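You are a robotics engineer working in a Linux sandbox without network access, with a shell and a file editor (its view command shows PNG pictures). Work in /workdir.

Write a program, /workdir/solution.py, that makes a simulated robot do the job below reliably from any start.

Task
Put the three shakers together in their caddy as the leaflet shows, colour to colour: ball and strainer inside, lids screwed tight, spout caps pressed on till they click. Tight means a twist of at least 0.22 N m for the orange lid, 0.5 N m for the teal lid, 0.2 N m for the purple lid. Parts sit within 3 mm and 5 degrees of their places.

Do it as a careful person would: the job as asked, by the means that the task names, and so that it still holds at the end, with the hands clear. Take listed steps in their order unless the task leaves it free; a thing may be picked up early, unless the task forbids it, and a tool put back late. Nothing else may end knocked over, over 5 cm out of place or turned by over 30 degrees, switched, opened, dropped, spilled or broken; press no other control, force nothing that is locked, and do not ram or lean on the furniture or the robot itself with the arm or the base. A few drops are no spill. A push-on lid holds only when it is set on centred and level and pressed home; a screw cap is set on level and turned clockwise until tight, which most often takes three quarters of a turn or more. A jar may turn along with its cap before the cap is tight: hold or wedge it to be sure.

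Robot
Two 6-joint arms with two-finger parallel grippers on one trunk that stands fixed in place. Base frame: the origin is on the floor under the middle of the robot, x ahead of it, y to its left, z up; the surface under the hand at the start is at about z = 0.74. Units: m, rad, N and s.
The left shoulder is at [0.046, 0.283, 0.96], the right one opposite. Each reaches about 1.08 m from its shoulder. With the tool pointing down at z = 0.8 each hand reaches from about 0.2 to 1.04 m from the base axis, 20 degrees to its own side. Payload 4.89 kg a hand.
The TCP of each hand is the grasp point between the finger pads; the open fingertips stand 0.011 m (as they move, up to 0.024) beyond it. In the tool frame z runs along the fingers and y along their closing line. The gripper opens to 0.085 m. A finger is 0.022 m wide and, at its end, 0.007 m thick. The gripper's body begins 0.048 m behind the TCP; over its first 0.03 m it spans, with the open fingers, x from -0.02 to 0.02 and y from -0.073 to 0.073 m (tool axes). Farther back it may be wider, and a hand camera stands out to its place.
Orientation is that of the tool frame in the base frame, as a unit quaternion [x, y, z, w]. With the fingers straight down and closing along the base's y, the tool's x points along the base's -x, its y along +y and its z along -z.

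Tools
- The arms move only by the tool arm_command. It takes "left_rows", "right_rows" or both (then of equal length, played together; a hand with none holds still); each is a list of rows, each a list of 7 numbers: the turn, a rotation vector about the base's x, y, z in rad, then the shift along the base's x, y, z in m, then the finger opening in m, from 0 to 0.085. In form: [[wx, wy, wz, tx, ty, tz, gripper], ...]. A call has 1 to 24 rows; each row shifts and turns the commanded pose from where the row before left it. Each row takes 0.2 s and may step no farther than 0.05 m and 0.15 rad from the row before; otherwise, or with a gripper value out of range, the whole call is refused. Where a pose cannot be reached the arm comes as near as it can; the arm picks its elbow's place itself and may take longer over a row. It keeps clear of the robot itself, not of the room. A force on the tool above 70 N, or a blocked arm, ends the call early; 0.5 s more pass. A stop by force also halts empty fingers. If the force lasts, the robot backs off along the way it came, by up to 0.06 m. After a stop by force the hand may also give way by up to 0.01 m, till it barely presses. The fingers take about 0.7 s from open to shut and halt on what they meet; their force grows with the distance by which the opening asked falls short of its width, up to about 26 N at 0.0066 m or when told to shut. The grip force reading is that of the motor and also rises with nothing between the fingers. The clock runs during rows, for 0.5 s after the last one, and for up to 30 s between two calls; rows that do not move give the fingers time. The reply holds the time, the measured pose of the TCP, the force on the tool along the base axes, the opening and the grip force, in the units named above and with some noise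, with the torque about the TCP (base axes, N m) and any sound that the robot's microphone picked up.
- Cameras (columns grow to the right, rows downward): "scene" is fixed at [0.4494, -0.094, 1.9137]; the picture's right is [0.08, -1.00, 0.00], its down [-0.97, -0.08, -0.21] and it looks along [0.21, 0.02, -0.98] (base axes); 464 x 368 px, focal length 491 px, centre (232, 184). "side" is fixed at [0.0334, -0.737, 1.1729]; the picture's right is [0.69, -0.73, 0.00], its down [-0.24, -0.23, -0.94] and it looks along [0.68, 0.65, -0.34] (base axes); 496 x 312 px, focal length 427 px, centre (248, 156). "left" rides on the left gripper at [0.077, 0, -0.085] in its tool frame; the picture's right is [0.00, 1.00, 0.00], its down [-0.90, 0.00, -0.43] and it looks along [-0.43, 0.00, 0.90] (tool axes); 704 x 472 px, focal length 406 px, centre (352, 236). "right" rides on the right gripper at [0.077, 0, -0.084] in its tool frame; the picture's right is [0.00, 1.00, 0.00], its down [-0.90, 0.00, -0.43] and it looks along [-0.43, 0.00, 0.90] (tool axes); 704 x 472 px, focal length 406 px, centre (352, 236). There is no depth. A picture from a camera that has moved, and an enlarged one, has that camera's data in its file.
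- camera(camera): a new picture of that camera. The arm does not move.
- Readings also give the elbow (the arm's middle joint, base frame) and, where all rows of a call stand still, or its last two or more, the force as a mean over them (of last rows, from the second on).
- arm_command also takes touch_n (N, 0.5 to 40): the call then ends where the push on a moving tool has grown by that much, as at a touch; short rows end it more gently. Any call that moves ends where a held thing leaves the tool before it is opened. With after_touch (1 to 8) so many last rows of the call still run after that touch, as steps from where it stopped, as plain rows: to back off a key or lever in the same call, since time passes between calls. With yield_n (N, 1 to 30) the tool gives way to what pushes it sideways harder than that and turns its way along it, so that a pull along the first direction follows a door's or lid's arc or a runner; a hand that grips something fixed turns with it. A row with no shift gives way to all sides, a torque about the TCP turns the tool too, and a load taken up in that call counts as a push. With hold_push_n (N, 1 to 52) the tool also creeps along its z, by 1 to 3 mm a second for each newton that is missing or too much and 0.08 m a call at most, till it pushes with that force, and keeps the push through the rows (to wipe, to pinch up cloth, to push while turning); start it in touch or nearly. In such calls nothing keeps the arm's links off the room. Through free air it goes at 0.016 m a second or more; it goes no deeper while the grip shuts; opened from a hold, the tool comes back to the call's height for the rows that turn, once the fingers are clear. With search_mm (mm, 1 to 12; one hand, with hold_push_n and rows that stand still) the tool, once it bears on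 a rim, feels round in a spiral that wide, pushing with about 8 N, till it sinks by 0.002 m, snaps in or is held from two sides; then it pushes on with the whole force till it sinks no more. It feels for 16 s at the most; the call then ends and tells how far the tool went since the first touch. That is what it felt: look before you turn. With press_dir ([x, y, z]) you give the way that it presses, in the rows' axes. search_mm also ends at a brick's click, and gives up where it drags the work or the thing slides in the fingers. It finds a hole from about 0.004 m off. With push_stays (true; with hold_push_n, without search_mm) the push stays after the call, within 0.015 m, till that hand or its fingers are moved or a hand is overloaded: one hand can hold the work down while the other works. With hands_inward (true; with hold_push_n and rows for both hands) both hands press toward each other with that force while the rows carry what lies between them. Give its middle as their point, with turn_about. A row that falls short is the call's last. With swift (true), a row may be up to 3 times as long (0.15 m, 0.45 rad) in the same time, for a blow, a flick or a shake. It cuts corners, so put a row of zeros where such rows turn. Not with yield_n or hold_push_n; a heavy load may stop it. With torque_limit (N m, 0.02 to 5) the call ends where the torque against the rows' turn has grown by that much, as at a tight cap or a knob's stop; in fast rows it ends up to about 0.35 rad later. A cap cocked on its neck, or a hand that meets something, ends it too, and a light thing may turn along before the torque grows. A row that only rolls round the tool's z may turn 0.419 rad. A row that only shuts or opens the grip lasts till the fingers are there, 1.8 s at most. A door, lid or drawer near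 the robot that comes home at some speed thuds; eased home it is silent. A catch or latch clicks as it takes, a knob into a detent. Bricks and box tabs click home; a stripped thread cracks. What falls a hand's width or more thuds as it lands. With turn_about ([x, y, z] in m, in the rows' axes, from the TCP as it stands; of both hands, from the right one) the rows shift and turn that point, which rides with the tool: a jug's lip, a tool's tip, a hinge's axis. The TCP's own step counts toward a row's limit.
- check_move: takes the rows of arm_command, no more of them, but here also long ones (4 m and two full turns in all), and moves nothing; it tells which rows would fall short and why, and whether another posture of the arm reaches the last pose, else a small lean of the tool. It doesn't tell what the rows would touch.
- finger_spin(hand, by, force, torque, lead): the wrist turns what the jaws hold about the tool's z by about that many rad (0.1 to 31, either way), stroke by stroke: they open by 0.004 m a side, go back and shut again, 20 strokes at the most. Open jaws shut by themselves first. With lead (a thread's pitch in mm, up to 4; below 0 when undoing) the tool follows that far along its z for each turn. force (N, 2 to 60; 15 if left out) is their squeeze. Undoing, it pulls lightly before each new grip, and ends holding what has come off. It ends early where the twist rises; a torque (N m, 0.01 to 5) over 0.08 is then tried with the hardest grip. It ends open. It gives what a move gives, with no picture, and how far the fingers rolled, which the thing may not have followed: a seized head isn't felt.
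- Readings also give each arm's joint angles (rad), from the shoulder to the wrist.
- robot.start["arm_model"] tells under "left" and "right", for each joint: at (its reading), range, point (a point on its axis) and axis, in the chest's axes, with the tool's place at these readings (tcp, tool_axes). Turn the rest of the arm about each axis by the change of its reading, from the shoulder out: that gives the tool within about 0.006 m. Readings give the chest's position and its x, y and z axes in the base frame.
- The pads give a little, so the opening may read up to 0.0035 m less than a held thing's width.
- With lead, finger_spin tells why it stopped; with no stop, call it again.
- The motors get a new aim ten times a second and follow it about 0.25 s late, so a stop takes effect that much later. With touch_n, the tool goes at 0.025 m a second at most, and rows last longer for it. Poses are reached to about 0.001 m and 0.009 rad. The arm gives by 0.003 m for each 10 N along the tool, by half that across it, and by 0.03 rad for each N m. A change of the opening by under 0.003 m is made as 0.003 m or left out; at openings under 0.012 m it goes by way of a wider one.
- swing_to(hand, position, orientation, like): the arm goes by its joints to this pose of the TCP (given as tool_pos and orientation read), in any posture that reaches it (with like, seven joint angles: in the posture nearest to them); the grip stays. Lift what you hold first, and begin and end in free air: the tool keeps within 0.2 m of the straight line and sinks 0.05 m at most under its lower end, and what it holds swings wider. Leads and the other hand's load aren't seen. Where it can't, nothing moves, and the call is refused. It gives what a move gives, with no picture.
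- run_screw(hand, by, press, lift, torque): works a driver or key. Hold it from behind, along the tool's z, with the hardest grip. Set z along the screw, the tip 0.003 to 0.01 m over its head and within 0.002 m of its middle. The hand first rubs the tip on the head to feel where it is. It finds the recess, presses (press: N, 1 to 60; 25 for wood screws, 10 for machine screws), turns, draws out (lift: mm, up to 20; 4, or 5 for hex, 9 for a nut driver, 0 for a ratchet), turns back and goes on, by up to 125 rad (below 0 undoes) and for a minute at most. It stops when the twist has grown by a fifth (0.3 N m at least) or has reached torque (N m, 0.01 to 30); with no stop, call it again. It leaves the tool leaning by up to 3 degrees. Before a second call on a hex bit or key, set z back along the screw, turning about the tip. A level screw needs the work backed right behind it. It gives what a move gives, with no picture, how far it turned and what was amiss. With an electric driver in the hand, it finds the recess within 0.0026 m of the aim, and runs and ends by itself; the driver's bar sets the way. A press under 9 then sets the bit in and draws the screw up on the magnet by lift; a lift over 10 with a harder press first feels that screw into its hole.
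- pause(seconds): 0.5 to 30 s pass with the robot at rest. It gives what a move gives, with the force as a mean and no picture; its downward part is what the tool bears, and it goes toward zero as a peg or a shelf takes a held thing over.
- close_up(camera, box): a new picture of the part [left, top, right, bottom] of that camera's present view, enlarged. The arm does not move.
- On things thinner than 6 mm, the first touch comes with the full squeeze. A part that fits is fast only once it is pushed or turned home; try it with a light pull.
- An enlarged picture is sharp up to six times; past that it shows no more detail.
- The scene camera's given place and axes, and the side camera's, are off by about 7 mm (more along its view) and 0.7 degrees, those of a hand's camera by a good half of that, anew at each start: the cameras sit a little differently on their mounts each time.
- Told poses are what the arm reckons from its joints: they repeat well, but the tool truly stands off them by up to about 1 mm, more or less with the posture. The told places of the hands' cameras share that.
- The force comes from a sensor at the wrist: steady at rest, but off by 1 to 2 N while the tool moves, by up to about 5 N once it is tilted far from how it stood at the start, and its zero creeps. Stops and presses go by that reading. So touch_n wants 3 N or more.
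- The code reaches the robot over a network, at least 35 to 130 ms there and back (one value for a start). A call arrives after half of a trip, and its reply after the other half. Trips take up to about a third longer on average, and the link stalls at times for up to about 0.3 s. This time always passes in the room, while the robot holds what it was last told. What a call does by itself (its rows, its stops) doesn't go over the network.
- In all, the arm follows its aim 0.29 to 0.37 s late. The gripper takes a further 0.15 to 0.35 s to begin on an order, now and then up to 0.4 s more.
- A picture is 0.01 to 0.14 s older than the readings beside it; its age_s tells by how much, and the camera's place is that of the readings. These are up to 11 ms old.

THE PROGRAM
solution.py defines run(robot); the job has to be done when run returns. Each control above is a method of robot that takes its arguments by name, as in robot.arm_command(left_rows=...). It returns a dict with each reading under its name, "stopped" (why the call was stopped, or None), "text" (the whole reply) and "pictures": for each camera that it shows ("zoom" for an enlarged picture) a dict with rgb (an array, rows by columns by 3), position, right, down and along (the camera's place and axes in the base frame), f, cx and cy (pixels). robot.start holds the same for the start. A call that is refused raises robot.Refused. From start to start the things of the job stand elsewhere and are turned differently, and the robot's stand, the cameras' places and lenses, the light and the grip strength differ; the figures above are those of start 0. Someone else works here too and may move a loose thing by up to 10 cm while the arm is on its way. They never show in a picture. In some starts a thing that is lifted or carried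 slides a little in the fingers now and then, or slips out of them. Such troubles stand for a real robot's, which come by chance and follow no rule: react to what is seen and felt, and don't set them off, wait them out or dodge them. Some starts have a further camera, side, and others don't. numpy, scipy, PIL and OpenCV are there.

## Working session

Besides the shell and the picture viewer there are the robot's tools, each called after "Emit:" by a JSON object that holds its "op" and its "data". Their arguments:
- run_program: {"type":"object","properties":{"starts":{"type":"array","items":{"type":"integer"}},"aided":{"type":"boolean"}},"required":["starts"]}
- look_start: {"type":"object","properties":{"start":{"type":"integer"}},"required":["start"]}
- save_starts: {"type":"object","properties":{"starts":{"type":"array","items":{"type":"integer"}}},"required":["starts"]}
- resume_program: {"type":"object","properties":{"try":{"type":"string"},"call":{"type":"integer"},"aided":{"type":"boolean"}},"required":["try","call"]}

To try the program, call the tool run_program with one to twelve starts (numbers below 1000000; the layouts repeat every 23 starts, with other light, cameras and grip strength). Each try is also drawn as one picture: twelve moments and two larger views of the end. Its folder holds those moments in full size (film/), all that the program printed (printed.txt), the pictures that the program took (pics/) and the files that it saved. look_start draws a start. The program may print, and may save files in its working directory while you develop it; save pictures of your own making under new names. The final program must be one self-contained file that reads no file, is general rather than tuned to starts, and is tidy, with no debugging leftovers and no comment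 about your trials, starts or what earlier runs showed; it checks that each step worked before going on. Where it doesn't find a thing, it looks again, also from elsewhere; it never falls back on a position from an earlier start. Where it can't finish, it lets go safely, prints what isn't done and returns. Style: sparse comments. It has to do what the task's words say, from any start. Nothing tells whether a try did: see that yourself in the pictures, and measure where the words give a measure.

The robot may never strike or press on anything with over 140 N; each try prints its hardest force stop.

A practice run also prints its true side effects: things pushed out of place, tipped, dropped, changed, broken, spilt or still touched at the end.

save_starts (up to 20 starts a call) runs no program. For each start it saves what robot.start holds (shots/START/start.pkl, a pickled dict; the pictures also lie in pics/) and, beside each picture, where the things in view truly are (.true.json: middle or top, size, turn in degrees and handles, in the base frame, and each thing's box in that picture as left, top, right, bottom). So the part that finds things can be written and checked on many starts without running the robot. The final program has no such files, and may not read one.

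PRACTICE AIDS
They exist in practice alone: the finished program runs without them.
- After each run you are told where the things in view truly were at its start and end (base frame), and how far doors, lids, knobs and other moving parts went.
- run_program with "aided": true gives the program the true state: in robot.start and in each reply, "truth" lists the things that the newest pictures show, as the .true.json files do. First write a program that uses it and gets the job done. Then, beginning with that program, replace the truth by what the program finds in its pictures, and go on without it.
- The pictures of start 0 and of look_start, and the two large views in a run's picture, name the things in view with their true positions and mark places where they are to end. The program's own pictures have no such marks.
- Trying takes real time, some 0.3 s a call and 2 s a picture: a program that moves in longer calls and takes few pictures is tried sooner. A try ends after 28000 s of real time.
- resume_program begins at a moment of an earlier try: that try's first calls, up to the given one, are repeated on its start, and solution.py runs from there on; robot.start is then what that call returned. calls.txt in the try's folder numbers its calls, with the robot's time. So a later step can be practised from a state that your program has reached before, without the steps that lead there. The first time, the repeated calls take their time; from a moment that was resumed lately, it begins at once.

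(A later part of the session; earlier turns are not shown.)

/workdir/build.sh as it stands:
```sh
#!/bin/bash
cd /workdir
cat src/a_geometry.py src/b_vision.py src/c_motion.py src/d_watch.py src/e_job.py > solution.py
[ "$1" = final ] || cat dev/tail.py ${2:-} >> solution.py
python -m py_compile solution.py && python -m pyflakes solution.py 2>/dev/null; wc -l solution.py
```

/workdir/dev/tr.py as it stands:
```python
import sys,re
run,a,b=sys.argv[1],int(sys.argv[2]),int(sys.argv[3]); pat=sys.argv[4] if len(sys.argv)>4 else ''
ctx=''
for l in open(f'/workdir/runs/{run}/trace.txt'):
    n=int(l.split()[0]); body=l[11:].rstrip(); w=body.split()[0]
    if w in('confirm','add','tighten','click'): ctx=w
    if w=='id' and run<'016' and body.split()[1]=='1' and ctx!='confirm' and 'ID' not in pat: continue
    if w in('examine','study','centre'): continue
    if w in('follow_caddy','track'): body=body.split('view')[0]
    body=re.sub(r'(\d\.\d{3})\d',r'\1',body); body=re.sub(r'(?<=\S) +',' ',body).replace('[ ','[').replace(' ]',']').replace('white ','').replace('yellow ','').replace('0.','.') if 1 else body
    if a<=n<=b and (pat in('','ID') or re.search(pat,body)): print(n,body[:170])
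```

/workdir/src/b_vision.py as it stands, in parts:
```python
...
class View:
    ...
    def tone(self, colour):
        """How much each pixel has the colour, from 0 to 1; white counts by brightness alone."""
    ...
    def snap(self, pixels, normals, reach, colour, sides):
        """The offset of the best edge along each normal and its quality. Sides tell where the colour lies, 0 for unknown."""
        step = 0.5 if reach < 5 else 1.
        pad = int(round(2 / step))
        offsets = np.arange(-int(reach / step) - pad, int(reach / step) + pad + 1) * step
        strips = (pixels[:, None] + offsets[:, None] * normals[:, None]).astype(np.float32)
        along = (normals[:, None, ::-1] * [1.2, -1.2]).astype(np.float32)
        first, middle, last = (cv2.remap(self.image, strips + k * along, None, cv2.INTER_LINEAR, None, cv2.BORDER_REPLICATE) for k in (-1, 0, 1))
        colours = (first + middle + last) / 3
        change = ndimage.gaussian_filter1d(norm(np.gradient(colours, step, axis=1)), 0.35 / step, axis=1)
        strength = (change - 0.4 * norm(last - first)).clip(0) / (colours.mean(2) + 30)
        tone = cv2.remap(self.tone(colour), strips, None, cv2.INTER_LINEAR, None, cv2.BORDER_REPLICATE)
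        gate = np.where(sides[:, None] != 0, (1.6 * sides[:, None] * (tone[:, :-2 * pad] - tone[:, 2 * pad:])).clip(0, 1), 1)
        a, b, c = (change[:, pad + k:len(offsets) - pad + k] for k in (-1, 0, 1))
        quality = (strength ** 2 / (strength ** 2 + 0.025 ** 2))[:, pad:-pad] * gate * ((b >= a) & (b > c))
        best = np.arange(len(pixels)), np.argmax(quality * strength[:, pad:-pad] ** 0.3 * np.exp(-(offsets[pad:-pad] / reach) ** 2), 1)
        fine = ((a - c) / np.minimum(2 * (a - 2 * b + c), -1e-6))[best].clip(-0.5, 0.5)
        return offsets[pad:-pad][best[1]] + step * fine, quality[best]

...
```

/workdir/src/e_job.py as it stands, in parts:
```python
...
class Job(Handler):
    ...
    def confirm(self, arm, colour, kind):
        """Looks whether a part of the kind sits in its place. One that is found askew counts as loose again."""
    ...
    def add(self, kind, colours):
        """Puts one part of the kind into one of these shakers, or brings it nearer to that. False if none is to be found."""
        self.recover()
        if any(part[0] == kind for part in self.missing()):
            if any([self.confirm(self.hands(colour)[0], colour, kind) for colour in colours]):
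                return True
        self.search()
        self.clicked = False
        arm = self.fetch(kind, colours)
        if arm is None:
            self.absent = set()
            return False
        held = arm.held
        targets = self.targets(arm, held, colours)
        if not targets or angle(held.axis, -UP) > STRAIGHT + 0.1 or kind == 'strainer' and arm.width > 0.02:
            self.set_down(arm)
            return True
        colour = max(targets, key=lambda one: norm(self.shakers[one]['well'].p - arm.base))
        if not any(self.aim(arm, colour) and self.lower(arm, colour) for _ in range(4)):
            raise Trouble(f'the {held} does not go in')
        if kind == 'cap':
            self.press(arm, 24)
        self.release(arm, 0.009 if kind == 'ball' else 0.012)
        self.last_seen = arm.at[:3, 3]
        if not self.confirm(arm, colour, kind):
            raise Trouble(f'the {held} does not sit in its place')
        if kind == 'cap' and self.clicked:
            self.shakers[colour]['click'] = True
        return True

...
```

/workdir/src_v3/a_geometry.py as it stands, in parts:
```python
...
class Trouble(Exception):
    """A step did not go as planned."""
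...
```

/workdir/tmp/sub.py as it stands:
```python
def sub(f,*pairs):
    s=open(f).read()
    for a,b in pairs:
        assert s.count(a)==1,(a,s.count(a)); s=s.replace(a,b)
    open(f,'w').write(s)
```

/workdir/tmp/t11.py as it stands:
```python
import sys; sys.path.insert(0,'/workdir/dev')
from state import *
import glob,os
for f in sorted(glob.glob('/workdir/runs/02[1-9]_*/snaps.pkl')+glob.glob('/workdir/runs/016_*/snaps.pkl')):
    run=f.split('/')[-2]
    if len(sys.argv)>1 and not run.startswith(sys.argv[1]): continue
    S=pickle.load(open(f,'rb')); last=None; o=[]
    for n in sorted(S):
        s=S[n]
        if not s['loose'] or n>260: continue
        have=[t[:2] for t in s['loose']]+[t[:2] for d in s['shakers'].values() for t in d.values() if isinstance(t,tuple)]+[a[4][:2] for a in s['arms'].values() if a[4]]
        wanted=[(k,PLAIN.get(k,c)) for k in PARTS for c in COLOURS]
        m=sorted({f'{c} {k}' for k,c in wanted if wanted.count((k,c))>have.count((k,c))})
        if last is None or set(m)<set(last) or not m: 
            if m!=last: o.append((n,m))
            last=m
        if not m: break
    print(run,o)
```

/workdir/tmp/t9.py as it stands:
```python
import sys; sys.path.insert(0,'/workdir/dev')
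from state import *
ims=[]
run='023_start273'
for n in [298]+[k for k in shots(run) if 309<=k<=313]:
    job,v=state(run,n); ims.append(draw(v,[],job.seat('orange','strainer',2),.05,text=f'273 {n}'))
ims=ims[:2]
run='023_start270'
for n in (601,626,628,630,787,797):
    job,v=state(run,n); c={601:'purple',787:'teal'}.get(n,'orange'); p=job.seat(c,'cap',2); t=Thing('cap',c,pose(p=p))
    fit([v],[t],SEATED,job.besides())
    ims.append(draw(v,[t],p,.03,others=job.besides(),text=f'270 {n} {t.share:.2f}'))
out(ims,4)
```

View /workdir/tmp/a.png

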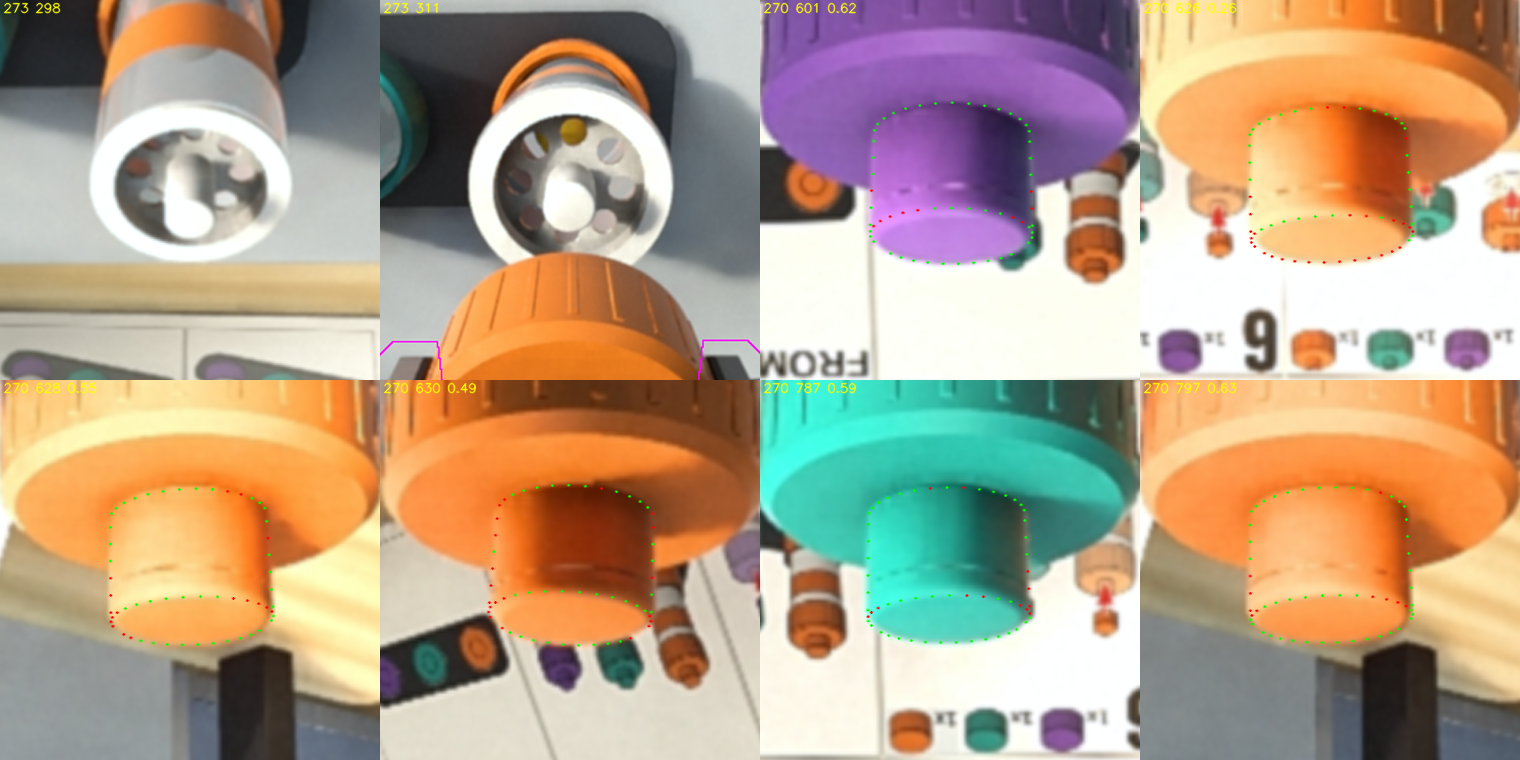

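```bash
cd /workdir; cat tmp/t8.py; cat > tmp/e1.py <<'E'
import sys; sys.path.insert(0,'/workdir/tmp')
from sub import sub
sub('src/b_vision.py',
("""        gate = np.where(sides[:, None] != 0, (1.6 * sides[:, None] * (tone[:, :-2 * pad] - tone[:, 2 * pad:])).clip(0, 1), 1)
""","""        glare = (colours.max(2) > 250) & (colours.min(2) < 215) & (colour != 'white')
        telling = (sides[:, None] > 0) & ~glare[:, :-2 * pad] | (sides[:, None] < 0) & ~glare[:, 2 * pad:]
        gate = np.where(telling, (1.6 * sides[:, None] * (tone[:, :-2 * pad] - tone[:, 2 * pad:])).clip(0, 1), 1)
"""),
('''"""The offset of the best edge along each normal and its quality. Sides tell where the colour lies, 0 for unknown."""''',
'''"""The offset of the best edge along each normal and its quality.
        Sides tell where the colour lies, 0 for unknown; in glare it is not judged."""'''))
sub('src/e_job.py',
("""        if not self.confirm(arm, colour, kind):
            raise Trouble(f'the {held} does not sit in its place')
        if kind == 'cap' and self.clicked:
            self.shakers[colour]['click'] = True
""","""        self.shakers[colour].pop('click', None)
        if kind == 'cap' and self.clicked:
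            self.shakers[colour]['click'] = True
        if not self.confirm(arm, colour, kind):
            raise Trouble(f'the {held} does not sit in its place')
"""))
E
python tmp/e1.py; python tmp/t9.py
```

```text
import sys; sys.path.insert(0,'/workdir/dev')
from state import *
import glob, collections
M=sys.modules['state']
res=collections.defaultdict(list)
NEXT={'cup':['cup','strainer'],'strainer':['strainer'],'lid':['lid','cap'],'cap':['cap'],'ball':[]}
_id=M.identify; last=[None]
def ident(*a): last[0]=_id(*a); return last[0]
M.identify=ident
def inner(v,t,others):
    rows=v.edges(t,2,others); rows=rows[norm(np.cross(rows[:,:3]-t.p,t.axis))<.021]
    return rows[:,7]@(rows[:,8]*np.exp(-.5*(rows[:,6]/.8)**2))/(rows[:,7].sum()+3)
for f in sorted(glob.glob('runs/016*/snaps.pkl'))[int(sys.argv[1])::2]:
    run=f.split('/')[1]; T=open(f'runs/{run}/trace.txt').read().splitlines(); S=shots(run); M._cache.clear()
    for i,l in enumerate(T):
        if ' confirm ' in l and ' -> ' in T[i-1]+T[i-2]+T[i-3] and ' add ' not in T[i-1] and 'False' not in T[i-1]:
            w=l.split(); colour=w[4]; kind=w[5]; n=[x for x in S if x>int(w[0])]
            if not n: continue
            n=n[0]
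            for ask in NEXT[kind]:
                job,v=state(run,n); sh=job.shakers[colour]
                job.looks=lambda *a:[v]
                if ask!=kind and not job.confirm(v.arm,colour,kind): continue
                job.looks=lambda *a:[v]*(1 if ask==kind else 2)
                r=job.confirm(v.arm,colour,ask); res[kind,ask].append((r,last[0].share,inner(v,last[0],job.besides(last[0],sh.get(ask)))))
                if r!=(ask==kind): print(run,n,kind,ask,r,round(last[0].share,2),((last[0].p-job.seat(colour,ask,2))*1000).round(1),round(np.degrees(last[0].tilt)))
for k,r in res.items(): r=np.array(r); print(k,len(r),r[:,0].sum(),np.percentile(r[:,1],[0,50,100]).round(2),np.nanpercentile(r[:,2],[0,10,50,90,100]).round(2),np.isnan(r[:,2]).sum())
```

View /workdir/tmp/a.png

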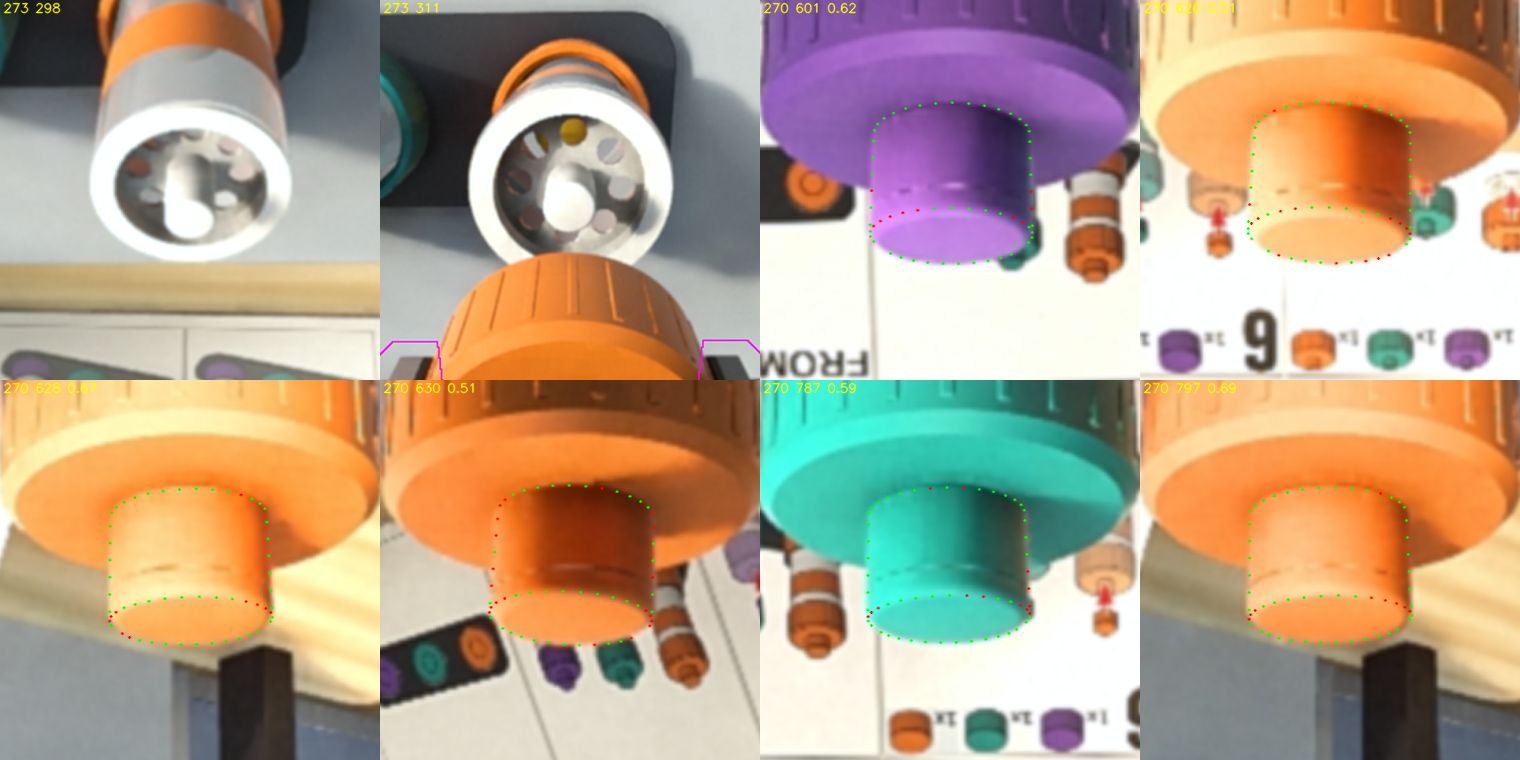

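```bash
cd /workdir; sed -i "s#glob.glob('runs/016\*/snaps.pkl')#glob.glob('runs/02[2-9]*/snaps.pkl')#" tmp/t8.py; (OMP_NUM_THREADS=1 python tmp/t8.py 0 > tmp/o0 2>&1 &  OMP_NUM_THREADS=1 python tmp/t8.py 1 > tmp/o1 2>&1; wait); cat tmp/o0 tmp/o1; cat tmp/t6.py; python dev/tr.py 023_start273 28 152 '!!!|nudge|set_down|pick|False|HEARD|aim' | cut -c1-150;  python tmp/t11.py 023
```

```text
022_start263 605 cap cap False 0.3 [-0.1 -0.1 -0.2] 1
023_start253 211 strainer strainer False 0.44 [-1.   0.   0.6] 3
('cup', 'cup') 36 36.0 [0.63 0.73 0.83] [0. 0. 0. 0. 0.] 0
('cup', 'strainer') 36 0.0 [0.28 0.35 0.47] [0.   0.01 0.03 0.1  0.16] 0
('strainer', 'strainer') 36 35.0 [0.44 0.68 0.81] [0.32 0.36 0.59 0.81 0.86] 0
('lid', 'lid') 36 36.0 [0.57 0.77 0.86] [0.42 0.51 0.7  0.75 0.78] 0
('lid', 'cap') 36 0.0 [0.24 0.38 0.53] [0.18 0.25 0.32 0.45 0.51] 0
('cap', 'cap') 36 35.0 [0.3  0.76 0.82] [0.29 0.36 0.64 0.74 0.75] 0
023_start240 542 cap cap False 0.44 [ 0.  -0.1  0.2] 1
('cup', 'cup') 36 36.0 [0.61 0.7  0.85] [0. 0. 0. 0. 0.] 0
('cup', 'strainer') 36 0.0 [0.18 0.34 0.48] [0.01 0.01 0.03 0.1  0.33] 0
('strainer', 'strainer') 36 36.0 [0.55 0.73 0.85] [0.32 0.46 0.66 0.83 0.88] 0
('lid', 'lid') 36 36.0 [0.56 0.78 0.85] [0.42 0.56 0.68 0.76 0.77] 0
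('lid', 'cap') 36 0.0 [0.17 0.41 0.56] [0.22 0.24 0.35 0.45 0.49] 0
('cap', 'cap') 36 35.0 [0.44 0.73 0.8 ] [0.23 0.35 0.59 0.72 0.73] 0
import sys; sys.path.insert(0,'/workdir/dev')
from state import *
import glob
M=sys.modules['state']
for f in sorted(glob.glob('runs/015*/snaps.pkl')):
    run=f.split('/')[1]
    if len(sys.argv)>1 and run not in sys.argv: continue
    S=shots(run); n0=[int(l.split()[0]) for l in open(f'runs/{run}/trace.txt') if ' mat ' in l][0]
    first=[n for n in S if n>n0][0]
    job,v=state(run,first); job.loose=[]
    log=M._cache[run][0].log; truth={}
    views=[pic(run,n,job) for n in S if n<=n0]
    for v in views:
        for t in v.truth or (): truth[t['name'],tuple(np.round(t['centre'],2))]=t
    views=[v for v in views if abs(norm(v.ground(v.centre,MAT)-v.eye)-0.26)>0.1]
    t0=time.time()
    for v in views: job.notice(v)
    bad=[]
    for th in job.loose:
        d=min([norm(th.p-t['centre']) for t in truth.values() if th.kind in t['name'].split()[-1]]+[9])
        if d>0.008: bad.append(f'{th} {th.p.round(3)} tilt {np.degrees(th.tilt):.0f} d {d:.3f} sh {th.share:.2f} sc {th.score:.0f}')
    print(run,len(views),len(job.loose),'missing',sorted(job.missing()),bad,round(time.time()-t0,1))
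28    pick left <teal cup [.612 .341 .795] tilt .3 sh .59>
39    aim left teal
49    pick left <orange cup [.519 .072 .800] tilt .7 sh .70>
60    aim left orange
61         HEARD : thud stopped in row 10 (left hand): the held thi
61      !!! the left arm stopped in row 10 (left hand): the held thing left the tool; the commanded pose is now the measured one
69      -> False
75      -> False
81    pick left <purple cup [.422 -.016 .794] tilt .3 sh .66>
92    aim left purple
101    pick left <orange cup [.413 .050 .765] tilt 88.8 sh .81>
112      !!! the left arm stopped in row 5 (left hand): the held thing left the tool; the commanded pose is now the measured one
120      -> False
124    pick left <orange cup [.401 .081 .765] tilt 88.5 sh .82>
135    set_down left
141    pick left <orange cup [.340 .145 .795] tilt .0 sh .00>
023_start236 [(31, ['teal cup']), (70, [])]
023_start240 [(31, ['teal lid']), (36, [])]
023_start241 [(31, ['purple lid']), (36, [])]
023_start249 [(30, [])]
023_start253 [(30, [])]
023_start258 [(31, ['orange lid']), (36, [])]
023_start262 [(30, [])]
023_start269 [(30, [])]
023_start270 [(31, ['orange cup']), (70, [])]
023_start271 [(31, ['orange lid']), (35, [])]
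023_start273 [(30, [])]
023_start275 [(30, [])]
```

```bash
cd /workdir; ./build.sh; rm -rf src_v3; cp -r src src_v3
```

```text
1603 solution.py
```

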